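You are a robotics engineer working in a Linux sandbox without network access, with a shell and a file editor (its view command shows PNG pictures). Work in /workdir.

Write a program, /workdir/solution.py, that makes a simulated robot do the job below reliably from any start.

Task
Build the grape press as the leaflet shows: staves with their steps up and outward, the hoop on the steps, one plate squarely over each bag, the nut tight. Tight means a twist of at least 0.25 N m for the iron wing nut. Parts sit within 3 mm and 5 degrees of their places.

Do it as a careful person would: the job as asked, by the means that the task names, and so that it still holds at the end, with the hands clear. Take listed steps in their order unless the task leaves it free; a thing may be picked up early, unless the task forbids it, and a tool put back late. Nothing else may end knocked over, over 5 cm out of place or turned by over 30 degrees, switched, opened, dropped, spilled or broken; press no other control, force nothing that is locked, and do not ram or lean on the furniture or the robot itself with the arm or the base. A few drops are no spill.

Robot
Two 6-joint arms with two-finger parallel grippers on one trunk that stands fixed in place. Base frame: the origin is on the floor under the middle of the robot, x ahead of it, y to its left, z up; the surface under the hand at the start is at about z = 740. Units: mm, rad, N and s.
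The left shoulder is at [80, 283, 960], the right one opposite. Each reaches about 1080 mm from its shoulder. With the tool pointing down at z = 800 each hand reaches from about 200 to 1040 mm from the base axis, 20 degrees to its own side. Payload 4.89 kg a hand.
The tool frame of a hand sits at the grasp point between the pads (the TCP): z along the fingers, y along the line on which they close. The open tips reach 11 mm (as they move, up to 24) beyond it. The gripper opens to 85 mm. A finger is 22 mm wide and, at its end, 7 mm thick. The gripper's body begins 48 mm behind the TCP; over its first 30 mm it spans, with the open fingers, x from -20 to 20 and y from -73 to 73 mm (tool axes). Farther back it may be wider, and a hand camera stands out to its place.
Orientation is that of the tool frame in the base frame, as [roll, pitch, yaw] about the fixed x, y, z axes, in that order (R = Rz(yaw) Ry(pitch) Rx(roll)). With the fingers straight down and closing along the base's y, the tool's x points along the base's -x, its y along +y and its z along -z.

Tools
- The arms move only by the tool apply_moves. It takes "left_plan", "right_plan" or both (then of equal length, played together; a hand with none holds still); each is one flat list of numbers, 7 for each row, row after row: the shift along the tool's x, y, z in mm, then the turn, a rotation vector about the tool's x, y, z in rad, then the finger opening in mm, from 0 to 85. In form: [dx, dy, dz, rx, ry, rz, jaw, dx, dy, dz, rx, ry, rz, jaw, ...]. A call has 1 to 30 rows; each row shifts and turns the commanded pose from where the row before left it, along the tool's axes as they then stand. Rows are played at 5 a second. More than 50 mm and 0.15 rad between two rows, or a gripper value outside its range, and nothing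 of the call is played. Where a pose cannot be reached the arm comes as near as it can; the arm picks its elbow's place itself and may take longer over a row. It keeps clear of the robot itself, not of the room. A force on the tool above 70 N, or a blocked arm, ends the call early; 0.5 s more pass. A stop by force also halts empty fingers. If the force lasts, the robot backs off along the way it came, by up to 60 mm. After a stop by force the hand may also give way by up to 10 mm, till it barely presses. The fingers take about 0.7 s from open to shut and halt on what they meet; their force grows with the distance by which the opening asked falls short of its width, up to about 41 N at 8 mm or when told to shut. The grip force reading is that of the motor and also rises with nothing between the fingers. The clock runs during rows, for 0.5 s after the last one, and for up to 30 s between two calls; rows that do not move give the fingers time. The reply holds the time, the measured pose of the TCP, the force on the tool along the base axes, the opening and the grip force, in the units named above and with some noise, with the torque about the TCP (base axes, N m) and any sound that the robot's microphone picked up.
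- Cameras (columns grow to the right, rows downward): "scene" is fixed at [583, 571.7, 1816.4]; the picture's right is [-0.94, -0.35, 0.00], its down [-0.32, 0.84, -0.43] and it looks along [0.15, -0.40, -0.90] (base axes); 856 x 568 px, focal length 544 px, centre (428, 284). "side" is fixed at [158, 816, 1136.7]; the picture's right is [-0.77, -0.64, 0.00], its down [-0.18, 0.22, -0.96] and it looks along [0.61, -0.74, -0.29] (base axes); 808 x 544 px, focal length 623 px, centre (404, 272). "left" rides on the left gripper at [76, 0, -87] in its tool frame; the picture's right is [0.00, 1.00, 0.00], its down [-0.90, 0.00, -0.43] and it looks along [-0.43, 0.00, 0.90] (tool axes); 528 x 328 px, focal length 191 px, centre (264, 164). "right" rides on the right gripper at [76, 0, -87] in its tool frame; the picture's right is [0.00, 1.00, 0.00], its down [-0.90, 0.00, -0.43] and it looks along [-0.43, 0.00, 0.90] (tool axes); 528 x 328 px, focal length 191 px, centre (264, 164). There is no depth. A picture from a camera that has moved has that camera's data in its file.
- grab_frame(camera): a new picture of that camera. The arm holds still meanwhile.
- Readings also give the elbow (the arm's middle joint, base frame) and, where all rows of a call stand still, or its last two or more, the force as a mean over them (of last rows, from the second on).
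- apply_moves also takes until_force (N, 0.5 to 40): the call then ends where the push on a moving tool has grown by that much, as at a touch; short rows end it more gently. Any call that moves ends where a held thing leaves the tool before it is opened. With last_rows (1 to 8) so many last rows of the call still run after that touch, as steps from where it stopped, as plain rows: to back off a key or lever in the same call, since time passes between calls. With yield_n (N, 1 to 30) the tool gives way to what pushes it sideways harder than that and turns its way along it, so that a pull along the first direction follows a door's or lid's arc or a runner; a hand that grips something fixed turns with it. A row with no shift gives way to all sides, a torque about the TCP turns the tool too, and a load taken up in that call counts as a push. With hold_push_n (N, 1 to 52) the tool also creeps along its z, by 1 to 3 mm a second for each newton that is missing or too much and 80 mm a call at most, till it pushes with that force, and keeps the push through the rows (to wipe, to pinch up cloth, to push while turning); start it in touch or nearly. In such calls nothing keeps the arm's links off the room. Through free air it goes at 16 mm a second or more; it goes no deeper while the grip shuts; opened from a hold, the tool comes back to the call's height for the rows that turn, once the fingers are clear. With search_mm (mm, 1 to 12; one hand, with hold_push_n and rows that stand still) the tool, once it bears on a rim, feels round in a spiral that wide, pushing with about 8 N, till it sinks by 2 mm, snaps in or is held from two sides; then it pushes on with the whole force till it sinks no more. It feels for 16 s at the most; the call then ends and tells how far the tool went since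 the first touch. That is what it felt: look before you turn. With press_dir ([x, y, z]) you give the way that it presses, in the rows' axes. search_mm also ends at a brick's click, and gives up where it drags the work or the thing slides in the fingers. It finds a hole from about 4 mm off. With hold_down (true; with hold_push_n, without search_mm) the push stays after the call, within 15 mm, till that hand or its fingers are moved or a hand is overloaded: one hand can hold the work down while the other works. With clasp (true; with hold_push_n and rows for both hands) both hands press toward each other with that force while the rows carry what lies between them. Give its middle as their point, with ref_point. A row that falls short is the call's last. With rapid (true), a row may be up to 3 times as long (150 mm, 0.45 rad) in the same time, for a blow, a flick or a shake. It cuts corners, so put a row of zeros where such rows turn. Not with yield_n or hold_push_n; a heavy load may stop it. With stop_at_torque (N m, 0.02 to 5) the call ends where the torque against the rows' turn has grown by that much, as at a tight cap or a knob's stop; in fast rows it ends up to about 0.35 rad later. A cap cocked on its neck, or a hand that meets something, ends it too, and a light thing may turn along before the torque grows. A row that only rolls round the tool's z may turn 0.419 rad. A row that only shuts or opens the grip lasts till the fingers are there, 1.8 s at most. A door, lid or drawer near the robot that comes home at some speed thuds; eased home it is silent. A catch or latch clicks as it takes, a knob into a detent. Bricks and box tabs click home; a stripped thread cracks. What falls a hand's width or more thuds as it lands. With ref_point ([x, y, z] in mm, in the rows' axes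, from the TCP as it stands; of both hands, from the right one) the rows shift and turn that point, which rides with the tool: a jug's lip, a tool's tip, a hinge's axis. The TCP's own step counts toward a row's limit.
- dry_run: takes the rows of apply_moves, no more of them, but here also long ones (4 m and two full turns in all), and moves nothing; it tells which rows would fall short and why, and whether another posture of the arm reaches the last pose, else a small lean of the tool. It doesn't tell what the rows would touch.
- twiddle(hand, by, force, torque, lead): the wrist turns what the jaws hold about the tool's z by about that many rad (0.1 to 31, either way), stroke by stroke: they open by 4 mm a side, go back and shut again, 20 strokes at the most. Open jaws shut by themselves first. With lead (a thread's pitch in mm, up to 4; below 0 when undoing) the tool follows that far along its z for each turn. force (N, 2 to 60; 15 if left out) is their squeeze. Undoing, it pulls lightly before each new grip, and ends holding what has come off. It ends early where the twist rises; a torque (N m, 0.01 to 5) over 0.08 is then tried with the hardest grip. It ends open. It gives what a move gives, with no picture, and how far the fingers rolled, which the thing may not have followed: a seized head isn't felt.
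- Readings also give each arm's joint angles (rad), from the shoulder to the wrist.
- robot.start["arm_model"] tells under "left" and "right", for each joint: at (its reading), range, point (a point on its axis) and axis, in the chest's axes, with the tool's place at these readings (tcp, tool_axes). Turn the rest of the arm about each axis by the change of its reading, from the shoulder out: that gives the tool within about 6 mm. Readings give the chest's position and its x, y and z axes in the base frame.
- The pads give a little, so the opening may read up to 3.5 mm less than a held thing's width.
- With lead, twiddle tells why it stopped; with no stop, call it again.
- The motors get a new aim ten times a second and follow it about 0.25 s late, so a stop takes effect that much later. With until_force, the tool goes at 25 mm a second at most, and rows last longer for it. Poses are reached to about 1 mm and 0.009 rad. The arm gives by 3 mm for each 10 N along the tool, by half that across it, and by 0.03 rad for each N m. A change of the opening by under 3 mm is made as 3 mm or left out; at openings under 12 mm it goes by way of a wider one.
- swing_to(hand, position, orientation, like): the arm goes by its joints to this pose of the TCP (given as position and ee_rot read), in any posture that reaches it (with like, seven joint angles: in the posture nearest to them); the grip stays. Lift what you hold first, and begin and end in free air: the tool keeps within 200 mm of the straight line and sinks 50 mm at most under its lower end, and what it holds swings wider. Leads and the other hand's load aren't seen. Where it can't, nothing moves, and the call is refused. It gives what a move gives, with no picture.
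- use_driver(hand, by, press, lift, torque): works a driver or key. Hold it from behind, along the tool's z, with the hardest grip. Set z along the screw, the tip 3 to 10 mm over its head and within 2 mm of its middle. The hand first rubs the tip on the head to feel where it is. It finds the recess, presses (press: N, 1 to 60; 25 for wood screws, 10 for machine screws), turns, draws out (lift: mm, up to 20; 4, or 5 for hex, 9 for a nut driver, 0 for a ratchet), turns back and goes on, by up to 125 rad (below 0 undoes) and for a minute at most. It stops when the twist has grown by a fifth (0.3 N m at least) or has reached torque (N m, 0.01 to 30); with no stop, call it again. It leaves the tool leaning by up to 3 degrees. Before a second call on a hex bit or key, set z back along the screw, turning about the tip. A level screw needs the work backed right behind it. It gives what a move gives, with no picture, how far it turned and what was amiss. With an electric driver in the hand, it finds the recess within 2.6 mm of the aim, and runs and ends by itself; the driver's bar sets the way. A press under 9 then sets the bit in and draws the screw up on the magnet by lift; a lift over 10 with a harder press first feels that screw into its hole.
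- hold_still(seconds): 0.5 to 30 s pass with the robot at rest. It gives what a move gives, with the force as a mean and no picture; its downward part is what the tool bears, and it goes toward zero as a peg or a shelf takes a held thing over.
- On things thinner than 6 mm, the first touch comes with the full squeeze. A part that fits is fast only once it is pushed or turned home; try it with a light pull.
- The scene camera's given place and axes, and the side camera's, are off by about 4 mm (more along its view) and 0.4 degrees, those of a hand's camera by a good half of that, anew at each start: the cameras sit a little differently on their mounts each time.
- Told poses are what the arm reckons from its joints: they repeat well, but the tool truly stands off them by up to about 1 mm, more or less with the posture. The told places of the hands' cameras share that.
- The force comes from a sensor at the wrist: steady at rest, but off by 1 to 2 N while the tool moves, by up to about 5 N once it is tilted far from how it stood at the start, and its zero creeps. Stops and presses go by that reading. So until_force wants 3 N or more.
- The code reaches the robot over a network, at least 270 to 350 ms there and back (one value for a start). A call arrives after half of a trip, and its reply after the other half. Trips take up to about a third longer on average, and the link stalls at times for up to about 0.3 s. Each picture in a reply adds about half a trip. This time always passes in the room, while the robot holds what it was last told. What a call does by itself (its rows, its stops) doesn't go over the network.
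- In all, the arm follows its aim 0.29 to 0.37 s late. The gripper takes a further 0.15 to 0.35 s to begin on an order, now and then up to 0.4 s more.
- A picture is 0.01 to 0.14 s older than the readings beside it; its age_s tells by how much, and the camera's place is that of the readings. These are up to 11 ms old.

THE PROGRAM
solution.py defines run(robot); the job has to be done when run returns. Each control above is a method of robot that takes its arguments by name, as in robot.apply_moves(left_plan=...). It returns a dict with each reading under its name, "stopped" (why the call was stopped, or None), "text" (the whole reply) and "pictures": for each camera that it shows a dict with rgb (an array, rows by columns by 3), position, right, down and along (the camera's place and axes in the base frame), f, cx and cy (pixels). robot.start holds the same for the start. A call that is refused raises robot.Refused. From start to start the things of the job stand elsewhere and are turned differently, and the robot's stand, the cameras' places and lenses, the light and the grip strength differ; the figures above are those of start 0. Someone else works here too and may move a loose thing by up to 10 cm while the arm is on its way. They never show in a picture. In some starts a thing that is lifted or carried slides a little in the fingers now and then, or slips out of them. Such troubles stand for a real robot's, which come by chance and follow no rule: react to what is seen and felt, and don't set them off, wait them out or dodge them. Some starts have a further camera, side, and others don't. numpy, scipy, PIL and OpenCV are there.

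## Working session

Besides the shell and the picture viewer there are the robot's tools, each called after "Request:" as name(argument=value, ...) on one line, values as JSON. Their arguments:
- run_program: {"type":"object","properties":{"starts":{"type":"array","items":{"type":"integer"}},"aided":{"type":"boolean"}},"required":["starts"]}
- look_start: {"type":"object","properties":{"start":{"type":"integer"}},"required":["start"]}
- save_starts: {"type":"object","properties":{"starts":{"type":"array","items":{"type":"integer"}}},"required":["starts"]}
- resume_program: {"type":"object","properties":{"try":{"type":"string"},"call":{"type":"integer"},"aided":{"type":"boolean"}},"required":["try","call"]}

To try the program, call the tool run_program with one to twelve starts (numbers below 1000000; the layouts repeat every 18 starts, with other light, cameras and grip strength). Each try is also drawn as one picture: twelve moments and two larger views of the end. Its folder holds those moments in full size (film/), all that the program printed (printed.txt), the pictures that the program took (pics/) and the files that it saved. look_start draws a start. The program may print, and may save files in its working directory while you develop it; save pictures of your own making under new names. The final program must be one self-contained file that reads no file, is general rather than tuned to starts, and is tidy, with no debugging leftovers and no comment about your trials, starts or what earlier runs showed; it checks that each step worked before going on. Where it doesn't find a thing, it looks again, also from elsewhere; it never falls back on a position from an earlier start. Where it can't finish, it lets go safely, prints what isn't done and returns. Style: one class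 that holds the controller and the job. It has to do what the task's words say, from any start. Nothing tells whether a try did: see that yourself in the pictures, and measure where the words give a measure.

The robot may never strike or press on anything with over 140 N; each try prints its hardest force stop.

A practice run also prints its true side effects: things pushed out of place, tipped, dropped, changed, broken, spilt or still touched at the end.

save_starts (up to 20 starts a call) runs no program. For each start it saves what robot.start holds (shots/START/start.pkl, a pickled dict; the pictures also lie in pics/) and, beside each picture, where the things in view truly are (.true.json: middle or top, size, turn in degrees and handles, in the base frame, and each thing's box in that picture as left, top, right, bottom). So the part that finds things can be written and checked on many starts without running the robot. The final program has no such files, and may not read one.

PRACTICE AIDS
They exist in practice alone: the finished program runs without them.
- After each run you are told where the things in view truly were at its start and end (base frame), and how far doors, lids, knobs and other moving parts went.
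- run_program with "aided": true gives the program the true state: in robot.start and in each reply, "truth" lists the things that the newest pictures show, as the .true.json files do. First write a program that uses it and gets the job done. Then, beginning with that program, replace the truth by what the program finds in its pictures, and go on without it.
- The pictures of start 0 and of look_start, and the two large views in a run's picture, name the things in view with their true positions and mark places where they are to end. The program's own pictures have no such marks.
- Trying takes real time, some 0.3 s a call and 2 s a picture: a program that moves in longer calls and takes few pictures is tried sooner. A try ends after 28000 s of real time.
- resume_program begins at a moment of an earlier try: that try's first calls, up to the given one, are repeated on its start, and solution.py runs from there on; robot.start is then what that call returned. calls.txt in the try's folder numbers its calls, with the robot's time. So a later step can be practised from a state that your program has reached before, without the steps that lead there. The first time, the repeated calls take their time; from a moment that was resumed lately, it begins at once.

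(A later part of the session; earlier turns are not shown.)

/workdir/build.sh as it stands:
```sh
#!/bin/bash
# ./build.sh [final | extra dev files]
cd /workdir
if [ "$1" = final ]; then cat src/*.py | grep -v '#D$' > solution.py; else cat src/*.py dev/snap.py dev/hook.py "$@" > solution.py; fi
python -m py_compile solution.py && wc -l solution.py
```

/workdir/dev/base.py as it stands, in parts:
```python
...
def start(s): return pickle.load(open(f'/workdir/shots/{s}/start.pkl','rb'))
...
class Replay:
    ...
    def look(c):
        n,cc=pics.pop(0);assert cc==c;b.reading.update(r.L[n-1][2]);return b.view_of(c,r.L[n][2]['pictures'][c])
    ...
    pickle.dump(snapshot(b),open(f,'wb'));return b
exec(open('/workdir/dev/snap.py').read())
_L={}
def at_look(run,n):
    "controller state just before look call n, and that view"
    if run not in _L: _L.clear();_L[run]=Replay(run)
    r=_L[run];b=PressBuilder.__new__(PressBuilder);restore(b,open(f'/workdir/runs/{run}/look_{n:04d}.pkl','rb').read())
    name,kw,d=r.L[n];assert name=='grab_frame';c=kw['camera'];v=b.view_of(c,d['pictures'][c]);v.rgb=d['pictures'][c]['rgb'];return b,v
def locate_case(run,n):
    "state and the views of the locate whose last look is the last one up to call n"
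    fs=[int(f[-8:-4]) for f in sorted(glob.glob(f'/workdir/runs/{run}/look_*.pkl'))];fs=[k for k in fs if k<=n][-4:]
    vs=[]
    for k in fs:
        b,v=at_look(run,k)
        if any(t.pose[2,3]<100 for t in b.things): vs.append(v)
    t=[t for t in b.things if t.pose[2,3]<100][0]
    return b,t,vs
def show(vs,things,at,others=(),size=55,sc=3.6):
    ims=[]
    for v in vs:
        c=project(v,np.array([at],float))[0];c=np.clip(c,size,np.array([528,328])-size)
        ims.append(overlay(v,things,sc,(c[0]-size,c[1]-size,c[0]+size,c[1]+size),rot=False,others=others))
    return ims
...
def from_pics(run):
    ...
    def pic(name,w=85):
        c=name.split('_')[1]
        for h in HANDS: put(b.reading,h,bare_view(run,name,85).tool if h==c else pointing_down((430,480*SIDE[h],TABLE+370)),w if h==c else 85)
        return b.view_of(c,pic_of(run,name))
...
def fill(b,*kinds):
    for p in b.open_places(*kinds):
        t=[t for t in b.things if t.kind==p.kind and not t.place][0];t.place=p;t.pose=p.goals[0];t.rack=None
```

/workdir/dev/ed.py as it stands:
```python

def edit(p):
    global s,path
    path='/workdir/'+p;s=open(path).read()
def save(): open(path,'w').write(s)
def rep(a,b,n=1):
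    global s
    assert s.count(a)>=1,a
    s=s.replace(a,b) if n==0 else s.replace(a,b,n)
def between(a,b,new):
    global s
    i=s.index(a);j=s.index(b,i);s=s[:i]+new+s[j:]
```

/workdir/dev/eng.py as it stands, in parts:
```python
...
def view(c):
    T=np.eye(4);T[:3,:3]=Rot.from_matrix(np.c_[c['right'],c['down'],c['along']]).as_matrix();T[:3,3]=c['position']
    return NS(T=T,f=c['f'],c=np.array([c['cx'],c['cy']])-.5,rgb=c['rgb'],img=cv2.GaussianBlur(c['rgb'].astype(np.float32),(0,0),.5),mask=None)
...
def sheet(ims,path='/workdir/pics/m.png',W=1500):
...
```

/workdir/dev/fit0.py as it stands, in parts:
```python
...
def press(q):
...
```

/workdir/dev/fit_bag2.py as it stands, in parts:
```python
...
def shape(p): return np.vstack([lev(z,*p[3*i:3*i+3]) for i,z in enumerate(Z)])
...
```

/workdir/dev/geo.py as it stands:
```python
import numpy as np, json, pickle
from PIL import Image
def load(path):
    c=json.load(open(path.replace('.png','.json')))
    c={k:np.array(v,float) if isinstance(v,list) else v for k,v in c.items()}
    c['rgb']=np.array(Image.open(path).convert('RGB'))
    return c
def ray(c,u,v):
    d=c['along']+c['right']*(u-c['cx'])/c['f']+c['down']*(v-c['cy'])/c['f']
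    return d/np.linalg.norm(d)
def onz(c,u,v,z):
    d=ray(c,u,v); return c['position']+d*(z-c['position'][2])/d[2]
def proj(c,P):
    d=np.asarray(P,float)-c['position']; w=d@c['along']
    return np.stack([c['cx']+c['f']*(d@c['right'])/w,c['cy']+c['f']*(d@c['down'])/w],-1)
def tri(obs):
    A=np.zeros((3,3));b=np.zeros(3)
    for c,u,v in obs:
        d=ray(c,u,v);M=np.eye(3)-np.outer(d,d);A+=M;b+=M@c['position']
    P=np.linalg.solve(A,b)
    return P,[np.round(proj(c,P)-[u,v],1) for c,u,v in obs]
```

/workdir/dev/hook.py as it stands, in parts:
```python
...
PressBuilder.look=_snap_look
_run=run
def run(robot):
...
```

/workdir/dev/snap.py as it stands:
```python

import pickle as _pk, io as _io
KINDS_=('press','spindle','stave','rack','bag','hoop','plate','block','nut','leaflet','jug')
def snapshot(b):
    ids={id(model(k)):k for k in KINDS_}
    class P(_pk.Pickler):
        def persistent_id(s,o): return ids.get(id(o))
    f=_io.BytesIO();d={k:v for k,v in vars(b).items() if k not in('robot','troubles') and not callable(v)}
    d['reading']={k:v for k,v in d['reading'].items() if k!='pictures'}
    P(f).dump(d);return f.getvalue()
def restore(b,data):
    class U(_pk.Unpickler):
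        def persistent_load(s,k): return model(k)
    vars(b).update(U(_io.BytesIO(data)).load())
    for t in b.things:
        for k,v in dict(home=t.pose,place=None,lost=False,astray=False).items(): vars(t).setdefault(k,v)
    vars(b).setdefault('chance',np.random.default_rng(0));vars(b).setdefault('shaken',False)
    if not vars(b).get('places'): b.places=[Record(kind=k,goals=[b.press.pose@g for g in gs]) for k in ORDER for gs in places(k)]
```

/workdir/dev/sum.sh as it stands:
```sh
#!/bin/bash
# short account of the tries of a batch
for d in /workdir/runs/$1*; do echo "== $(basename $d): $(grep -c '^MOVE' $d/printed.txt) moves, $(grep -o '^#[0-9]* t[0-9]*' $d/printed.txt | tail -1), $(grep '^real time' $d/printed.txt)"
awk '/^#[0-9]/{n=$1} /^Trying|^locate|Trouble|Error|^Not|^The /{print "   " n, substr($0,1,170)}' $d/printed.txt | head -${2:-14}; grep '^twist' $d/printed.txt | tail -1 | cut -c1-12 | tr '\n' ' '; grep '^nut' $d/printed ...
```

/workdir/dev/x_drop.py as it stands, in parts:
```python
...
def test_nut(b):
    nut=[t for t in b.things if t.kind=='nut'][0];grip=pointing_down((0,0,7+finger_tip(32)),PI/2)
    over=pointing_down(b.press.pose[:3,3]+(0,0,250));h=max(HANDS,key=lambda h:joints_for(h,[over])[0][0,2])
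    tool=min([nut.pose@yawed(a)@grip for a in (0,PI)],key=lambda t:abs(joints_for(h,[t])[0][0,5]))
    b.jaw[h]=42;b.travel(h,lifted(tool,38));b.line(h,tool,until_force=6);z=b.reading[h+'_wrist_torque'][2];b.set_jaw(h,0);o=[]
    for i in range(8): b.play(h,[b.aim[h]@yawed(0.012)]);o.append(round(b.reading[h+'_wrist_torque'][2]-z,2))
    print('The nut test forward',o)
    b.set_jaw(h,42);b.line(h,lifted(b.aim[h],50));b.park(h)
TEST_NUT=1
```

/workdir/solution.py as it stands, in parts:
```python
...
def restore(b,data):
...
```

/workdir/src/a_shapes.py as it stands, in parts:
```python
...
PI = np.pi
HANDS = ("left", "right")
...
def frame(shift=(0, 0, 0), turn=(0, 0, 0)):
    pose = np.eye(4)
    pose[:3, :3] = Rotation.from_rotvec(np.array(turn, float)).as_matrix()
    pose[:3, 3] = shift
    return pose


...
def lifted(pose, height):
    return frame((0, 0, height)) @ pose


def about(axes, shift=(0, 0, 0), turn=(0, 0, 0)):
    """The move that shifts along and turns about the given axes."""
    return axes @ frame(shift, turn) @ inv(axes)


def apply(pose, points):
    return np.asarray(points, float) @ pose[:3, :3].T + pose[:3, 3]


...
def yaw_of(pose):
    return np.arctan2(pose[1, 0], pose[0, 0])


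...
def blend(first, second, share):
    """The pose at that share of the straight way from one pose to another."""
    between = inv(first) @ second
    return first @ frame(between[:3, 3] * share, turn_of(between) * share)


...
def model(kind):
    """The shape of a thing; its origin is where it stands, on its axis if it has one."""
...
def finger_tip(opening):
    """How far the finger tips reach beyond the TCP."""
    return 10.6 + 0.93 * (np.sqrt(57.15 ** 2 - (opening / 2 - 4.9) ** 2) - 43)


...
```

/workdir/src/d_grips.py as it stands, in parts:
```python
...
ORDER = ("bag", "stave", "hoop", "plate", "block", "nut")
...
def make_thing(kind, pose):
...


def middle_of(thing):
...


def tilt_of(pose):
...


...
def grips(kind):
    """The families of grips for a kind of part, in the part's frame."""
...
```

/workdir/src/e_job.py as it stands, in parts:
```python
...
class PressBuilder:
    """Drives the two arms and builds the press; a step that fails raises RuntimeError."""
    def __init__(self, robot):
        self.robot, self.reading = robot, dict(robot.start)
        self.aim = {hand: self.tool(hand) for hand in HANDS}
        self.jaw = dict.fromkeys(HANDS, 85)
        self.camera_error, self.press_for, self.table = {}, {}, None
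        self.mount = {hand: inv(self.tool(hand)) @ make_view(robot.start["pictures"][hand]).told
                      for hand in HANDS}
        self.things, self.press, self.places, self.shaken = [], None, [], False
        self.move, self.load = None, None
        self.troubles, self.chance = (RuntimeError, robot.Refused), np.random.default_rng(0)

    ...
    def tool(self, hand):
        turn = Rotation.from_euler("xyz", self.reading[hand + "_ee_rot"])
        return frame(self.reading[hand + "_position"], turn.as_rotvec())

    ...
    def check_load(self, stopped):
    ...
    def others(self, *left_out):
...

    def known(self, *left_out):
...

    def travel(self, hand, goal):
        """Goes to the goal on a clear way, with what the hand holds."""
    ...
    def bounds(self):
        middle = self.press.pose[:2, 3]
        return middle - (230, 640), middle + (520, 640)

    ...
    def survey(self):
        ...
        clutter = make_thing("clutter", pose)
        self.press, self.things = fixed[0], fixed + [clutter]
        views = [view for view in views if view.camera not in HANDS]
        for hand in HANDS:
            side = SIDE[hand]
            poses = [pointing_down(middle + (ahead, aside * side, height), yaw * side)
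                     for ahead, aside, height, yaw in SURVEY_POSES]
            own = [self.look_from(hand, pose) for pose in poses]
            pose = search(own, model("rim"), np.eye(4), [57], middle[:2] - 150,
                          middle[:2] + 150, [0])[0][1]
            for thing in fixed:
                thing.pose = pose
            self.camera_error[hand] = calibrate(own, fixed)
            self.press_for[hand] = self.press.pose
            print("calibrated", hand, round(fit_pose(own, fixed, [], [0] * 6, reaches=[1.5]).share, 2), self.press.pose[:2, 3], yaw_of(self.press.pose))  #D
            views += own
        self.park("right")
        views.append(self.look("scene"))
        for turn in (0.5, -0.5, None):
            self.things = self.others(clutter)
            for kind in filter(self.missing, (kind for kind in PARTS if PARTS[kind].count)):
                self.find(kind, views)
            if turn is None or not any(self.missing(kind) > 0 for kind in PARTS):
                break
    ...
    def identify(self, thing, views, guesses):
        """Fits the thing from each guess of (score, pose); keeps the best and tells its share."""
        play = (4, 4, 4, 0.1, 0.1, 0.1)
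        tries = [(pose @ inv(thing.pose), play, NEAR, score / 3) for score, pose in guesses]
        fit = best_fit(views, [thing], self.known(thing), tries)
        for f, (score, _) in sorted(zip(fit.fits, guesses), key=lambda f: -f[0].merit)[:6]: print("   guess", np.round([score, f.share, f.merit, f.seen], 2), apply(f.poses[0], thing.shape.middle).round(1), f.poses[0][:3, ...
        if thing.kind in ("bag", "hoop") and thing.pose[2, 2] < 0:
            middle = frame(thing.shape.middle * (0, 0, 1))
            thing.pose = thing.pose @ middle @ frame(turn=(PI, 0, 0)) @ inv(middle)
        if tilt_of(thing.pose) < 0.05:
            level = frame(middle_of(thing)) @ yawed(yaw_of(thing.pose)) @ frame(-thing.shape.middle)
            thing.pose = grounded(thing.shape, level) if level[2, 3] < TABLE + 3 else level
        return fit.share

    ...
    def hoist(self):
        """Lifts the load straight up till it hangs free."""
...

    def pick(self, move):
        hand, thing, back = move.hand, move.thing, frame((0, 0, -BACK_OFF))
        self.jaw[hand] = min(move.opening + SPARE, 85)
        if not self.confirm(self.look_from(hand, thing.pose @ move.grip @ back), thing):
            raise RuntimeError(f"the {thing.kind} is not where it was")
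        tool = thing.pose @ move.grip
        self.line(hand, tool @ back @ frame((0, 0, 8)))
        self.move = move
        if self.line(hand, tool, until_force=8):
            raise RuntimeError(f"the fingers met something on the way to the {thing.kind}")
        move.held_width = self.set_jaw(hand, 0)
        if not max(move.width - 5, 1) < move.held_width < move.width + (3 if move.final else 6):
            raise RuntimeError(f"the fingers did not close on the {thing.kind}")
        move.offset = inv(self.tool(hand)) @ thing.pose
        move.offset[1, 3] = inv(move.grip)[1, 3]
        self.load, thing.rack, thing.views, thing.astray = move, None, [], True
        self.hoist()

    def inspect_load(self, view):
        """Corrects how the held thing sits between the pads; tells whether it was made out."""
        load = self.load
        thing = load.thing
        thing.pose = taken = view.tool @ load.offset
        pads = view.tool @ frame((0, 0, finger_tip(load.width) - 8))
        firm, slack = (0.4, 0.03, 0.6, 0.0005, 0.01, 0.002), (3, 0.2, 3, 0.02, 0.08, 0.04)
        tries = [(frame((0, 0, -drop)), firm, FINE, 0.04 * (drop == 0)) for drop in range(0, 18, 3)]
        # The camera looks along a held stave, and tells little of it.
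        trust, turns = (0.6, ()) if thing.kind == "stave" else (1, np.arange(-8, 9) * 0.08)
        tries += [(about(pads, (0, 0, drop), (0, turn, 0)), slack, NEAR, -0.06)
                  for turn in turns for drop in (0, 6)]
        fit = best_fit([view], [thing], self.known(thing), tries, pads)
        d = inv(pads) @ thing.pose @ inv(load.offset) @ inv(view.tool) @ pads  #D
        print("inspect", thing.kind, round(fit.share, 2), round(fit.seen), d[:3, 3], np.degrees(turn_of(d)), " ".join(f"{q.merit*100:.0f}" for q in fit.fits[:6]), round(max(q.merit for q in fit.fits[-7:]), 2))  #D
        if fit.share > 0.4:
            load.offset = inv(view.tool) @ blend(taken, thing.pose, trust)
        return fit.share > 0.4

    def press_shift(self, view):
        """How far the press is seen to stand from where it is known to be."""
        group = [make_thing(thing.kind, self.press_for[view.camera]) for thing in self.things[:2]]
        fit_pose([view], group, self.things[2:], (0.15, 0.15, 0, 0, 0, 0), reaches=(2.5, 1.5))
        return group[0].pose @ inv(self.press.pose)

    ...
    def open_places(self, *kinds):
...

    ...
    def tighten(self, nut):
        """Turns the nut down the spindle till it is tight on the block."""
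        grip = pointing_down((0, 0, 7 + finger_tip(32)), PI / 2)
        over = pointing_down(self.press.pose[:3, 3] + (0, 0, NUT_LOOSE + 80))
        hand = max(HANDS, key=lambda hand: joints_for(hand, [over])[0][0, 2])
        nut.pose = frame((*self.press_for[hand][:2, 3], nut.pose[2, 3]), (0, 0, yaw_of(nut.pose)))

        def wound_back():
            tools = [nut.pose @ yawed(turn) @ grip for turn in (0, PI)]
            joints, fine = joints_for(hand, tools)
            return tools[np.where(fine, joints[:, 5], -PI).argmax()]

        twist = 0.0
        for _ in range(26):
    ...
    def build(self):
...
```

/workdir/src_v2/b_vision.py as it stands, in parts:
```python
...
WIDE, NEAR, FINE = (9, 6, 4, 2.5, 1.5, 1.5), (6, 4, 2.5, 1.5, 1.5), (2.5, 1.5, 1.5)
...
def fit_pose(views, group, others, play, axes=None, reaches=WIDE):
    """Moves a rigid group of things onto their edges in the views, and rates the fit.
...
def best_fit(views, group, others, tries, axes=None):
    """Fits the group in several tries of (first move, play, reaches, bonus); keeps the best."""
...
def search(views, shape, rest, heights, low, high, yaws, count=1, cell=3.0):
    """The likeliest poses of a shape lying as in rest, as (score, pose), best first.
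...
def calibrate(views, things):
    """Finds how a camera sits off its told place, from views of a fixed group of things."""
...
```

```bash
cd /workdir && python - <<'E'
exec(open('/workdir/dev/ed.py').read())
edit('src/e_job.py')
rep('''        self.aim = {hand: self.tool(hand) for hand in HANDS}
''','''        self.arm_error = dict.fromkeys(HANDS, np.eye(4))
        self.aim = {hand: self.tool(hand) for hand in HANDS}
''')
rep('self.camera_error, self.press_for, self.table = {}, {}, None','self.camera_error, self.table = {}, None')
rep('''        return frame(self.reading[hand + "_position"], turn.as_rotvec())''','''        return self.arm_error[hand] @ frame(self.reading[hand + "_position"], turn.as_rotvec())''')
between('            pose = search(own, model("rim")','            views += own','''            before = self.press.pose
            pose = search(own, model("rim"), np.eye(4), [57], middle[:2] - 150,
                          middle[:2] + 150, [0])[0][1]
            for thing in fixed:
                thing.pose = pose
            self.camera_error[hand] = calibrate(own, fixed)
            fit = fit_pose(own, fixed, [], [0] * 6, reaches=[1.5])
            print("calibrated", hand, round(fit.share, 2), self.press.pose[:2, 3], yaw_of(self.press.pose), self.camera_error[hand][:3, 3])  #D
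            if fit.share < 0.4:
                raise RuntimeError("the press is not to be made out")
            if hand != HANDS[0]:
                # Both arms must agree on where the press is.
                self.arm_error[hand] = error = frame((before - self.press.pose)[:3, 3])
                self.aim[hand] = error @ self.aim[hand]
                for item in own + fixed:
                    item.pose = error @ item.pose
''')
rep('make_thing(thing.kind, self.press_for[view.camera])','make_thing(thing.kind, thing.pose)')
rep('self.press_for[hand][:2, 3]','self.press.pose[:2, 3]')
between('        tries = [(pose @ inv(thing.pose), play, NEAR, score / 3)','        if thing.kind in ("bag", "hoop")','''        tries = [(pose @ inv(thing.pose), play, NEAR, score / 3) for score, pose in guesses]
        fit = best_fit(views, [thing], self.known(thing), tries)
        for f, (score, _) in sorted(zip(fit.fits, guesses), key=lambda f: -f[0].merit)[:4]: print("   guess", np.round([score, f.share, f.merit, f.seen], 2), apply(f.poses[0], thing.shape.middle).round(1), f.poses[0][:3, 2], f.poses[0][:3, 0])  #D
        middle = thing.pose @ frame(thing.shape.middle)
        tries = [(about(middle, turn=turn), play, NEAR, 0) for turn in PI * np.eye(3)]
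        fit = best_fit(views, [thing], self.known(thing), [(np.eye(4), play, FINE, 0.01)] + tries)
        print("   flips", [round(f.merit, 2) for f in fit.fits])  #D
''')
save()
edit('dev/snap.py')
rep("    vars(b).setdefault('chance'","    vars(b).setdefault('arm_error',dict.fromkeys(HANDS,np.eye(4)));vars(b).setdefault('chance'")
save()
edit('dev/hook.py')
rep('_run=run','''_locate=PressBuilder.locate
def _say_locate(self,thing):
    print('==== LOCATE',thing.kind,'after call',self.robot.n);return _locate(self,thing)
PressBuilder.locate=_say_locate
_run=run''')
save()
E
rm dev/pcache*; cat > dev/x_cases.py <<'E'

# ---- many injected slips, to collect cases for the recovery
def dev_run(robot):
    b=PressBuilder(robot);rng=np.random.default_rng(int(abs(robot.start['left_position'][0])*10+_time.time())%100000)
    play,seat,line=b.play,b.seat,b.line
    def my_seat():
        t=b.load.thing;h=b.load.hand
        if rng.random()<DROP[t.kind] and getattr(t,'drops',0)<1:
            rows=[];b.play=lambda h,p,**o:rows.extend(p);aim=dict(b.aim);res=b.resume;b.resume=lambda h:None
            try: b.travel(h,lifted(b.load.goal,b.load.rise)@inv(b.load.offset))
            finally: b.play=play;b.resume=res;b.aim=aim
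            k=max(1,int(len(rows)*rng.uniform(0.02,1.0)));t.drops=1
            play(h,rows[:k-1]);load,b.load=b.load,None;b.jaw[h]=min(load.width+8,85);play(h,rows[k-1:k]*1);b.jaw[h]=0;play(h,[b.aim[h]])
            t.pose=b.tool(h)@load.offset;b.load=load
            print('The dev drop',t.kind,f'{k}/{len(rows)} at',(middle_of(t)-b.press.pose[:3,3]).round())
            b.check_load('left the tool')
        if t.kind=='hoop' and rng.random()<DROOP and not hasattr(t,'drooped'):
            t.drooped=1
            def my_line(hand,goal,speed=20.0,**o):
                if speed==30:
                    a=rng.uniform(0.15,0.4);p=frame((0,0,finger_tip(5)-8))
                    d=min([p@frame(turn=(0,s*a,0))@inv(p) for s in (1,-1)],key=lambda d:(goal@d@b.load.offset)[2,3])
                    print('The dev droop',round(np.degrees(a)));b.line=lambda hand,goal,speed=20.0,**o:line(hand,goal@d,speed,**o)
                    line(hand,b.aim[hand]@d);b.load.offset=inv(d)@b.load.offset
                    return b.line(hand,goal,speed,**o)
                return line(hand,goal,speed,**o)
            b.line=my_line
            try: return seat()
            finally:
                b.line=line
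                if b.load: b.inspect_load(b.look(h))
        return seat()
    b.seat=my_seat
    b.build()
    if TEST_NUT and not b.open_places(*ORDER): test_nut(b)
DROP=dict(bag=0.7,stave=0.4,hoop=0.4,plate=0.6,block=0.6,nut=0.6);DROOP=0.7
E
sed -n '/^def test_nut/,$p' dev/x_drop.py >> dev/x_cases.py; ./build.sh dev/x_cases.py; cat > /tmp/b.py <<'E'
exec(open('/workdir/dev/base.py').read())
for r,n in (('018_start35','359_left'),('018_start20','334_left')):
    b=from_pics(r);fill(b,'bag','stave');v=b.pic(n,5);t=[t for t in b.things if t.kind=='hoop'][0]
    g=min(grips('hoop')[0].poses,key=lambda g:tilt_of(v.tool@inv(g))+norm((v.tool@inv(g))[:2,3]-b.press.pose[:2,3])/500)
    b.load=Record(thing=t,offset=inv(g),width=5,hand='left');t0=time.time();print(b.inspect_load(v),time.time()-t0)
E
python /tmp/b.py | grep -v ^find
```

```text
1795 solution.py
calibrated left 0.79 [700.12  50.32] -0.0006478771749704961 [ 0.41 -1.05  6.17]
calibrated right 0.82 [698.06  49.51] 6.876817694774808e-05 [-0.57 -0.69  1.14]
inspect hoop 0.82 209 [ 2.91 -0.01  2.39] [  1.04 -13.13  -0.35] 14 25 27 29 23 26 0.09
True 1.2127180099487305
calibrated left 0.77 [650.13 100.2 ] 0.000464197173250176 [-0.11  0.31 -0.9 ]
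calibrated right 0.79 [650.53  98.96] -7.913370041206965e-05 [ 2.98 -0.65  3.94]
inspect hoop 0.75 231 [4.27 0.04 7.39] [  0.02 -26.36   0.38] 11 18 17 16 16 22 0.11
True 1.128296136856079
```

```bash
cd /workdir && python - <<'E'
exec(open('/workdir/dev/ed.py').read())
edit('src/e_job.py')
rep('''                self.hoist()
            held = Record(''','''                self.hoist()
            self.inspect_load(self.look(load.hand))
            held = Record(''')
rep('''            load.offset = inv(view.tool) @ blend(taken, thing.pose, trust)
''','''            load.offset = inv(view.tool) @ blend(taken, thing.pose, trust)
        thing.pose = view.tool @ load.offset
''')
save()
edit('dev/x_cases.py')
rep('''            finally:
                b.line=line
                if b.load: b.inspect_load(b.look(h))
''','''            finally: b.line=line
''')
save()
E
./build.sh dev/x_cases.py
```

```text
1795 solution.py
```

Request:
run_program(starts=[10,12,14,15], aided=true)

```text
start 10: the program ran to its end; ended at 382 s after 124 calls; force stops 0; side effects: none; picture: runs/019_start10/film.png
truly, at the start (base frame, mm): stave middle [499.0, 175.0, 796.0], turned -167.0 degrees; stave middle [544.0, 186.0, 796.0], turned -167.0 degrees; stave middle [589.0, 196.0, 796.0], turned -167.0 degrees; stave middle [633.0, 207.0, 796.0], turned -167.0 degrees; stave middle [678.0, 218.0, 796.0], turned -167.0 degrees; stave middle [723.0, 228.0, 796.0], turned -167.0 degrees; stave middle [556.0, -112.0, 796.0], turned -168.0 degrees; stave middle [601.0, -102.0, 796.0], turned -168.0 degrees; stave middle [646.0, -93.0, 796.0], turned -168.0 degrees; stave middle [691.0, -84.0, 796.0], turned -168.0 degrees; stave middle [736.0, -75.0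, 796.0], turned -168.0 degrees; stave middle [781.0, -65.0, 796.0], turned -168.0 degrees; iron hoop middle [718.0, 398.0, 748.0], turned -174.0 degrees; grape bag middle [524.0, 365.0, 765.0], turned 72.0 degrees; half plate middle [662.0, -311.0, 759.0], turned 84.0 degrees; grape bag middle [548.0, -237.0, 765.0], turned -113.0 degrees
truly, at the end (base frame, mm): stave middle [499.0, 175.0, 796.0], turned -167.0 degrees; stave middle [544.0, 186.0, 796.0], turned -167.0 degrees; stave middle [589.0, 196.0, 796.0], turned -167.0 degrees; stave middle [633.0, 207.0, 796.0], turned -167.0 degrees; stave middle [678.0, 218.0, 796.0], turned -167.0 degrees; stave middle [723.0, 228.0, 796.0], turned -167.0 degrees; stave middle [557.0, -111.0, 796.0], turned -168.0 degrees; stave middle [602.0, -102.0, 796.0], turned -168.0 degrees; stave middle [647.0, -93.0, 796.0], turned -168.0 degrees; stave middle [697.0, -82.0, 796.0], turned -168.0 degrees; stave middle [737.0, -74.0, 796.0], turned -168.0 degrees; stave middle [782.0, -65.0, 796.0], turned -168.0 degrees; iron hoop middle [718.0, 398.0, 748.0], turned -174.0 degrees; grape bag middle [524.0, 365.0, 765.0], turned 72.0 degrees; half plate middle [662.0, -311.0, 759.0], turned 84.0 degrees; grape bag middle [719.0, -137.0, 767.0], turned -126.0 degrees

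start 12: the program ran to its end; ended at 774 s after 289 calls; force stops 0; side effects: none; picture: runs/019_start12/film.png
truly, at the start (base frame, mm): stave middle [586.0, 172.0, 796.0], turned 167.0 degrees; stave middle [631.0, 161.0, 796.0], turned 167.0 degrees; stave middle [676.0, 151.0, 796.0], turned 167.0 degrees; stave middle [720.0, 140.0, 796.0], turned 167.0 degrees; stave middle [765.0, 129.0, 796.0], turned 167.0 degrees; stave middle [810.0, 119.0, 796.0], turned 167.0 degrees; stave middle [543.0, -157.0, 796.0], turned 176.0 degrees; stave middle [589.0, -160.0, 796.0], turned 176.0 degrees; stave middle [635.0, -163.0, 796.0], turned 176.0 degrees; stave middle [681.0, -166.0, 796.0], turned 176.0 degrees; stave middle [726.0, -169.0, 796.0], turned 176.0 degrees; stave middle [772.0, -172.0, 796.0], turned 176.0 degrees; iron hoop middle [747.0, 466.0, 748.0], turned -180.0 degrees; grape bag middle [655.0, 284.0, 765.0], turned -7.0 degrees; half plate middle [653.0, -316.0, 759.0], turned -86.0 degrees; grape bag middle [635.0, -496.0, 765.0], turned 7.0 degrees
truly, at the end (base frame, mm): stave middle [586.0, 172.0, 796.0], turned 167.0 degrees; stave middle [631.0, 161.0, 796.0], turned 167.0 degrees; stave middle [676.0, 151.0, 796.0], turned 167.0 degrees; stave middle [773.0, 19.0, 835.0], turned 15.0 degrees; stave middle [765.0, 129.0, 796.0], turned 167.0 degrees; stave middle [810.0, 119.0, 796.0], turned 167.0 degrees; stave middle [543.0, -157.0, 796.0], turned 176.0 degrees; stave middle [589.0, -160.0, 796.0], turned 176.0 degrees; stave middle [635.0, -163.0, 796.0], turned 176.0 degrees; stave middle [681.0, -166.0, 796.0], turned 176.0 degrees; stave middle [860.0, -95.0, 747.0], turned -93.0 degrees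; stave middle [774.0, -20.0, 835.0], turned -15.0 degrees; iron hoop middle [747.0, 466.0, 748.0], turned -180.0 degrees; grape bag middle [740.0, -1.0, 810.0], turned -90.0 degrees; half plate middle [653.0, -316.0, 759.0], turned -86.0 degrees; grape bag middle [661.0, 1.0, 810.0], turned 90.0 degrees

start 14: the program ran to its end; ended at 639 s after 234 calls; force stops 0; side effects: none; picture: runs/019_start14/film.png
truly, at the start (base frame, mm): stave middle [591.0, 260.0, 796.0], turned 167.0 degrees; stave middle [636.0, 249.0, 796.0], turned 167.0 degrees; stave middle [681.0, 239.0, 796.0], turned 167.0 degrees; stave middle [726.0, 228.0, 796.0], turned 167.0 degrees; stave middle [770.0, 217.0, 796.0], turned 167.0 degrees; stave middle [815.0, 207.0, 796.0], turned 167.0 degrees; stave middle [550.0, -87.0, 796.0], turned -174.0 degrees; stave middle [596.0, -83.0, 796.0], turned -174.0 degrees; stave middle [642.0, -78.0, 796.0], turned -174.0 degrees; stave middle [687.0, -73.0, 796.0], turned -174.0 degrees; stave middle [733.0, -68.0, 796.0], turned -174.0 degrees; stave middle [779.0, -63.0, 796.0], turned -174.0 degrees; iron hoop middle [788.0, 430.0, 748.0], turned -94.0 degrees; grape bag middle [603.0, 496.0, 765.0], turned 89.0 degrees; half plate middle [694.0, -209.0, 759.0], turned -107.0 degrees; grape bag middle [587.0, -238.0, 765.0], turned 76.0 degrees
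truly, at the end (base frame, mm): stave middle [591.0, 260.0, 796.0], turned 167.0 degrees; stave middle [636.0, 249.0, 796.0], turned 167.0 degrees; stave middle [681.0, 239.0, 796.0], turned 167.0 degrees; stave middle [726.0, 228.0, 796.0], turned 167.0 degrees; stave middle [770.0, 217.0, 796.0], turned 167.0 degrees; stave middle [815.0, 207.0, 796.0], turned 167.0 degrees; stave middle [550.0, -87.0, 796.0], turned -174.0 degrees; stave middle [596.0, -83.0, 796.0], turned -174.0 degrees; stave middle [642.0, -78.0, 796.0], turned -174.0 degrees; stave middle [687.0, -73.0, 796.0], turned -174.0 degrees; stave middle [733.0, -68.0, 796.0], turned -174.0 degrees; stave middle [757.0, 25.0, 747.0], turned 163.0 degrees; iron hoop middle [788.0, 430.0, 748.0], turned -94.0 degrees; grape bag middle [740.0, 99.0, 810.0], turned -90.0 degrees; half plate middle [694.0, -209.0, 759.0], turned -107.0 degrees; grape bag middle [660.0, 100.0, 810.0], turned 89.0 degrees

start 15: the program ran to its end; ended at 1090 s after 462 calls; force stops 0; side effects: press stave8 on the floor; picture: runs/019_start15/film.png
truly, at the start (base frame, mm): stave middle [667.0, 285.0, 796.0], turned 161.0 degrees; stave middle [711.0, 270.0, 796.0], turned 161.0 degrees; stave middle [754.0, 254.0, 796.0], turned 161.0 degrees; stave middle [798.0, 239.0, 796.0], turned 161.0 degrees; stave middle [841.0, 224.0, 796.0], turned 161.0 degrees; stave middle [884.0, 208.0, 796.0], turned 161.0 degrees; stave middle [568.0, -74.0, 796.0], turned 164.0 degrees; stave middle [612.0, -87.0, 796.0], turned 164.0 degrees; stave middle [657.0, -99.0, 796.0], turned 164.0 degrees; stave middle [701.0, -112.0, 796.0], turned 164.0 degrees; stave middle [745.0, -124.0, 796.0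], turned 164.0 degrees; stave middle [789.0, -137.0, 796.0], turned 164.0 degrees; iron hoop middle [754.0, 518.0, 748.0], turned 165.0 degrees; grape bag middle [554.0, 417.0, 765.0], turned -99.0 degrees; half plate middle [751.0, -471.0, 759.0], turned -180.0 degrees; grape bag middle [593.0, -276.0, 765.0], turned 118.0 degrees
truly, at the end (base frame, mm): stave middle [720.0, 124.0, 835.0], turned 75.0 degrees; stave middle [711.0, 270.0, 796.0], turned 161.0 degrees; stave middle [749.0, 256.0, 796.0], turned 161.0 degrees; stave middle [774.0, 69.0, 835.0], turned 15.0 degrees; stave middle [754.0, 104.0, 835.0], turned 45.0 degrees; stave middle [681.0, 124.0, 835.0], turned 105.0 degrees; stave middle [680.0, -24.0, 835.0], turned -105.0 degrees; stave middle [646.0, -4.0, 835.0], turned -136.0 degrees; stave middle [419.0, 423.0, 7.0], turned 41.0 degrees; stave middle [720.0, -24.0, 835.0], turned -75.0 degrees; stave middle [754.0, -4.0, 835.0], turned -45.0 degrees; stave middle [773.0, 31.0, 835.0], turned -15.0 degrees; iron hoop middle [754.0, 518.0, 748.0], turned 165.0 degrees; grape bag middle [740.0, 51.0, 810.0], turned -90.0 degrees; half plate middle [751.0, -471.0, 759.0], turned -180.0 degrees; grape bag middle [660.0, 50.0, 810.0], turned 91.0 degrees
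```

```bash
cd /workdir; sed -i 's/|^The /|^The |^Stopped/' dev/sum.sh; dev/sum.sh 019 22 | cut -c1-150
```

```text
== 019_start10: 1 moves, #124 t382, real time 592 cpu 38
   #39 The dev drop bag 14/27 at [  15. -160.  184.]
   #39 Trying again, as the bag slipped out of the fingers.
   #50 locate bag 0.76 [ 719.13 -136.19  766.66] [-0.8   0.45  0.4 ] [-0.19  0.44 -0.88] spot [ 664.67 -110.26  777.3 ]
   #50 Trying again, as no grip takes the bag any further.
   #59 locate bag 0.69 [ 719.03 -136.05  766.62] [-0.8   0.45  0.39] [-0.18  0.44 -0.88] spot [ 719.13 -136.19  755.3 ]
   #59 Trying again, as no grip takes the bag any further.
   #68 locate bag 0.69 [ 719.11 -136.16  766.41] [-0.8   0.45  0.39] [-0.18  0.44 -0.88] spot [ 719.03 -136.05  755.3 ]
   #68 Trying again, as no grip takes the bag any further.
   #77 locate bag 0.71 [ 719.29 -136.08  766.28] [-0.81  0.45  0.38] [-0.17  0.44 -0.88] spot [ 719.11 -136.16  755.3 ]
   #77 Trying again, as no grip takes the bag any further.
   #86 locate bag 0.71 [ 719.17 -136.36  767.12] [-0.8   0.44  0.41] [-0.2   0.45 -0.87] spot [ 719.29 -136.08  755.3 ]
   #86 Trying again, as no grip takes the bag any further.
   #95 locate bag 0.72 [ 718.87 -136.2   767.27] [-0.79  0.43  0.44] [-0.21  0.47 -0.85] spot [ 719.17 -136.36  755.3 ]
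   #95 Trying again, as no grip takes the bag any further.
   #104 locate bag 0.73 [ 719.27 -136.33  766.94] [-0.8   0.46  0.39] [-0.17  0.45 -0.88] spot [ 718.87 -136.2   755.3 ]
   #104 Trying again, as no grip takes the bag any further.
   #113 locate bag 0.72 [ 719.24 -136.22  766.66] [-0.8   0.45  0.4 ] [-0.18  0.45 -0.87] spot [ 719.27 -136.33  755.3 ]
   #113 Trying again, as no grip takes the bag any further.
   #123 locate bag 0.73 [ 718.96 -136.29  766.71] [-0.8   0.45  0.39] [-0.18  0.45 -0.88] spot [ 719.24 -136.22  755.3 ]
   #123 Trying again, as no grip takes the bag any further.
   #123 Stopped, as the work makes no headway. Not done: placing 2 x bag, placing 12 x stave, placing 1 x hoop, placing 2 x plate, placing 1 x block, 
== 019_start12: 9 moves, #289 t774, real time 1112 cpu 62
   #32 Trying again, as the bag is not where it was.
   #40 locate bag 0.77 [702.47 264.73 765.  ] [0. 0. 1.] [0.18 0.98 0.  ] spot [655.58 283.76 755.3 ]
   #49 The dev drop bag 7/34 at [ 56. 255. 174.]
   #49 Trying again, as the bag slipped out of the fingers.
   #59 locate bag 0.81 [768.87 258.94 765.  ] [0. 0. 1.] [0.22 0.98 0.  ] spot [756.47 254.74 755.3 ]
   #105 locate bag 0.84 [661.42  -2.92 809.48] [0. 0. 1.] [-1.   -0.09  0.  ] spot [661.44  -2.87 800.3 ]
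   #116 The dev drop bag 1/4 at [-36.  -3. 108.]
   #116 Trying again, as the bag slipped out of the fingers.
   #129 locate bag 0.85 [662.07  -0.33 809.44] [0. 0. 1.] [-1.   -0.01  0.  ] spot [664.31  -3.8  800.3 ]
   #176 The dev drop stave 22/35 at [  46. -107.  157.]
   #176 Trying again, as the stave slipped out of the fingers.
   #186 locate stave 0.95 [ 821.17 -215.07  757.1 ] [ 0.84 -0.4  -0.37] [-0.33  0.17 -0.93] spot [ 746.63 -106.98  810.94]
   #195 locate stave 0.93 [ 821.44 -215.67  756.76] [ 0.83 -0.41 -0.37] [-0.33  0.17 -0.93] spot [ 821.17 -215.07  755.3 ]
   #227 locate stave 0.73 [860.26 -97.02 746.21] [-0.06 -1.    0.01] [ 0.84 -0.04  0.54] spot [ 860.75 -100.35  755.3 ]
   #227 Trying again, as no grip takes the stave any further.
   #235 locate stave 0.7 [859.98 -95.89 749.89] [0.06 1.   0.01] [ 0.64 -0.03 -0.76] spot [860.26 -97.02 755.3 ]
   #235 Trying again, as no grip takes the stave any further.
   #244 locate stave 0.77 [860.14 -95.41 750.5 ] [0.06 1.   0.01] [ 0.61 -0.03 -0.79] spot [859.98 -95.89 755.3 ]
   #244 Trying again, as no grip takes the stave any further.
   #253 locate stave 0.76 [860.17 -96.41 750.49] [0.07 1.   0.02] [ 0.63 -0.02 -0.78] spot [860.14 -95.41 755.3 ]
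   #253 Trying again, as no grip takes the stave any further.
   #262 locate stave 0.81 [860.17 -94.73 750.94] [0.06 1.   0.01] [ 0.58 -0.03 -0.81] spot [860.17 -96.41 755.3 ]
== 019_start14: 7 moves, #234 t639, real time 944 cpu 62
   #39 The dev drop bag 30/44 at [ 44.  38. 224.]
   #39 Trying again, as the bag slipped out of the fingers.
   #49 locate bag 0.68 [737.99 103.71 823.54] [-0.67 -0.11  0.74] [ 0.74 -0.13  0.65] spot [744.4  138.21 814.3 ]
   #91 locate bag 0.61 [740.08  98.72 810.1 ] [0. 0. 1.] [1.   0.01 0.  ] spot [740.25  97.53 800.3 ]
   #101 The dev drop bag 5/28 at [-111. -336.  134.]
   #101 Trying again, as the bag slipped out of the fingers.
   #111 locate bag 0.78 [ 590.11 -263.61  765.  ] [0. 0. 1.] [-0.99  0.17  0.  ] spot [ 589.23 -236.49  755.3 ]
   #114 Trying again, as the bag is not where it was.
   #122 locate bag 0.75 [ 621.44 -182.13  765.  ] [0. 0. 1.] [-0.99  0.17  0.  ] spot [ 590.11 -263.61  755.3 ]
   #150 The dev drop stave 32/39 at [ 78. -38. 136.]
   #150 Trying again, as the stave slipped out of the fingers.
   #161 locate stave 0.73 [758.3   21.44 754.14] [ 0.9   0.44 -0.02] [-0.43  0.86 -0.26] spot [777.9   61.46 814.3 ]
   #161 Trying again, as no grip takes the stave any further.
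   #170 locate stave 0.62 [757.94  19.77 756.61] [ 0.89  0.45 -0.08] [-0.45  0.84 -0.29] spot [758.3   21.44 808.97]
   #170 Trying again, as no grip takes the stave any further.
   #179 locate stave 0.68 [756.5   23.85 749.85] [-0.9  -0.44  0.03] [-0.37  0.73 -0.58] spot [757.94  19.77 809.59]
   #179 Trying again, as no grip takes the stave any further.
   #188 locate stave 0.7 [756.66  24.6  746.6 ] [ 0.88  0.47 -0.1 ] [-0.34  0.46 -0.82] spot [756.5   23.85 814.3 ]
   #188 Trying again, as no grip takes the stave any further.
   #197 locate stave 0.79 [756.9   24.17 747.45] [ 0.91  0.42 -0.  ] [ 0.13 -0.27  0.95] spot [756.66  24.6  814.3 ]
   #197 Trying again, as no grip takes the stave any further.
   #206 locate stave 0.74 [756.07  24.51 747.6 ] [ 0.89  0.45 -0.01] [ 0.05 -0.06  1.  ] spot [756.9   24.17 814.3 ]
== 019_start15: 19 moves, #461 t1089, real time 1611 cpu 80
   #32 Trying again, as the bag is not where it was.
   #40 locate bag 0.84 [562.74 353.96 765.  ] [0. 0. 1.] [ 1.   -0.04  0.  ] spot [553.75 417.51 755.3 ]
   #49 The dev drop bag 10/28 at [-113.  286.  163.]
   #49 Trying again, as the bag slipped out of the fingers.
   #59 locate bag 0.82 [600.68 350.99 765.  ] [0. 0. 1.] [ 0.96 -0.27  0.  ] spot [587.84 337.23 755.3 ]
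   #86 The dev drop bag 7/32 at [ -99. -314.  119.]
   #86 Trying again, as the bag slipped out of the fingers.
   #97 locate bag 0.87 [ 595.73 -257.05  765.  ] [0. 0. 1.] [-0.89 -0.45  0.  ] spot [ 601.35 -262.51  755.3 ]
   #130 The dev drop stave 20/42 at [  89. -135.  197.]
   #130 Trying again, as the stave slipped out of the fingers.
   #140 locate stave 0.95 [791.07 -81.64 790.  ] [0. 0. 1.] [-0.7  -0.72  0.  ] spot [789.58 -83.71 755.3 ]
   #166 The dev drop stave 9/36 at [ 97. 186. 189.]
   #166 Trying again, as the stave slipped out of the fingers.
   #177 locate stave 0.37 [642.52 338.05 907.82] [ 0.37  0.9  -0.22] [ 0.2  -0.31 -0.93] spot [797.34 237.76 777.3 ]
   #204 locate stave 0.87 [778.17 259.85 801.38] [-0.4   0.45  0.8 ] [-0.82  0.22 -0.53] spot [778.08 260.53 777.3 ]
   #359 The dev drop stave 10/21 at [ -77. -117.  146.]
   #359 Trying again, as the stave slipped out of the fingers.
   #370 locate stave 0.81 [621.14 -69.92 811.09] [0. 0. 1.] [-1.    0.07  0.  ] spot [623.79 -65.41 777.3 ]
   #405 The dev drop stave 14/25 at [-64. -32. 230.]
   #405 Trying again, as the stave slipped out of the fingers.
   #416 locate stave 0.11 [638.46  20.04 938.01] [0. 0. 1.] [-0.89  0.45  0.  ] spot [637.05  18.85 870.  ]
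   #443 locate stave 0.39 [873.15 234.54 951.61] [-0.14 -0.99  0.03] [ 0.05 -0.04 -1.  ] spot [714.6  102.97 849.08]
```

```bash
cd /workdir && python - <<'E'
exec(open('/workdir/dev/ed.py').read())
edit('dev/base.py')
between('def locate_case','def show','''def locate_case(run,n):
    "state and the views of the locate whose last look is the last one up to call n"
    txt=open(f'/workdir/runs/{run}/printed.txt').read()
    first=max(int(l.split()[-1]) for l in txt.splitlines() if l.startswith('==== LOCATE') and int(l.split()[-1])<n)
    fs=[int(f[-8:-4]) for f in sorted(glob.glob(f'/workdir/runs/{run}/look_*.pkl'))];fs=[k for k in fs if first<k<=n][-4:]
    vs=[]
    for k in fs: b,v=at_look(run,k);vs.append(v)
    t=max([t for t in b.things if t.lost],key=lambda t:ORDER.index(t.kind))
    return b,t,vs
def state_at(run,n):
    fs=[f for f in sorted(glob.glob(f'/workdir/runs/{run}/state_*.pkl')) if int(f[-8:-4])>=n]
    b=PressBuilder.__new__(PressBuilder);restore(b,open(fs[0],'rb').read());b.troubles=(RuntimeError,);return b
''')
save()
E
cat > /tmp/b.py <<'E'
exec(open('/workdir/dev/base.py').read())
ims=[]
for run,n in (('019_start10',50),('019_start12',227),('019_start14',161)):
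    b,t,vs=locate_case(run,n);b2=state_at(run,n);t=[x for x in b2.things if x.astray and not x.place][0]
    ims+=show(vs,[t],middle_of(t),b2.others(t),size=62,sc=3)
sheet(ims)
E
python /tmp/b.py; sed -n '/^#195/,/^#220/p' runs/019_start12/printed.txt | grep -v guess | cut -c1-170
```

```text
#195 grab_frame right
   flips [np.float64(0.95), np.float64(0.84), np.float64(0.73), np.float64(0.7)]
locate stave 0.93 [ 821.44 -215.67  756.76] [ 0.83 -0.41 -0.37] [-0.33  0.17 -0.93] spot [ 821.17 -215.07  755.3 ]
#196 t509 r n30 [777.9 -24.6 963.4] F [0.3, 0.3, -0.1] w 85.2 0.0   
#197 t512 r n10 [735.5  35.6 985.5] F [0.4, -0.1, -0.2] w 85.2 0.0   
#198 grab_frame right
#199 t517 r n17 [644.3  55.  973.3] F [0.8, 0.0, -1.7] w 85.2 0.0   
#200 grab_frame right
#201 t522 r n17 [644.6 -56.3 972.4] F [-0.5, -1.3, -0.2] w 85.2 0.0   
#202 grab_frame right
#203 t527 r n17 [755.8 -56.2 972.2] F [-0.4, 0.0, 1.3] w 85.2 0.2   
#204 grab_frame right
review 0.88 355 [0.88 0.97 0.97] [0.76 0.01]
off place stave [-0.77 -0.05 -0.4 ] 0.3
review 0.83 317 [0.83 0.92 0.92] [0.83 0.01]
off place stave [-0.84 -0.46 -0.43] 0.5
==== STEP stave after call 204
MOVE stave right [ 779.81 -195.25  775.46] [ 859.49 -124.29  743.36] w 28 grip [-13.08   0.    48.  ] [ 1. -0. -0.] cam [ 0. -0.  1.] cost 1.4 32 False
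#205 t534 r n11 [ 840.4 -225.   815.8] F [-0.6, 0.2, 1.5] w 43.6 0.0   
#206 grab_frame right
confirm stave 0.88 0.86 130 [0.26 0.01]
#207 t536 r n2 [ 836.9 -223.2  808.7] F [-0.3, 0.3, 1.7] w 43.6 0.0   
#208 t539 r n4 [ 822.9 -216.8  770.4] F [-0.2, 0.3, 1.9] w 43.6 0.0 {'until_force': 8}  
#209 t541 r n1 [ 823.  -216.9  770.6] F [0.1, 0.1, 1.7] w 28.9 30.7   left_mean force: [0.85, -1.08, 0.81] | right_mean force: [-0.07, 0.03, 1.84]
#210 t544 r n6 [ 823.4 -216.8  802.1] F [-0.6, 0.5, 0.8] w 28.9 30.7   
#211 t545 r n3 [ 823.1 -216.9  831.6] F [-0.7, 0.3, 0.8] w 28.9 31.2   
#212 t552 r n30 [ 860.7 -129.4  827. ] F [-2.1, -1.7, 2.4] w 28.9 30.0   
#213 t556 r n12 [ 859.5 -113.   854.1] F [-2.1, -2.2, 2.4] w 28.9 31.0   
#214 t558 r n4 [ 859.5 -112.8  823.6] F [-2.5, -2.1, 3.2] w 28.9 31.0   
#215 t560 r n4 [ 859.6 -112.6  791.5] F [-1.7, -1.8, 4.5] w 28.9 30.5 {'until_force': 5} stopped in row 3 (right hand): the force on the tool changed by as much as was as
#216 t562 r n1 [ 859.6 -112.7  791.5] F [-2.3, -1.9, 3.2] w 37.6 0.1   left_mean force: [0.39, -1.04, 0.84] | right_mean force: [-2.17, -1.81, 3.5]
#217 t564 r n5 [ 856.6 -157.2  815.6] F [-2.3, -1.6, 3.0] w 37.6 0.1   
#218 grab_frame right
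confirm stave 0.37 0.36 130 [1.2  0.07]
==== LOCATE stave after call 218
#219 t567 r n3 [ 856.8 -157.1  845.3] F [-1.9, -2.3, 2.3] w 85.2 0.0   
#220 t571 r n17 [874.1 -85.3 908.2] F [0.1, -0.6, -0.4] w 85.2 0.0   
```

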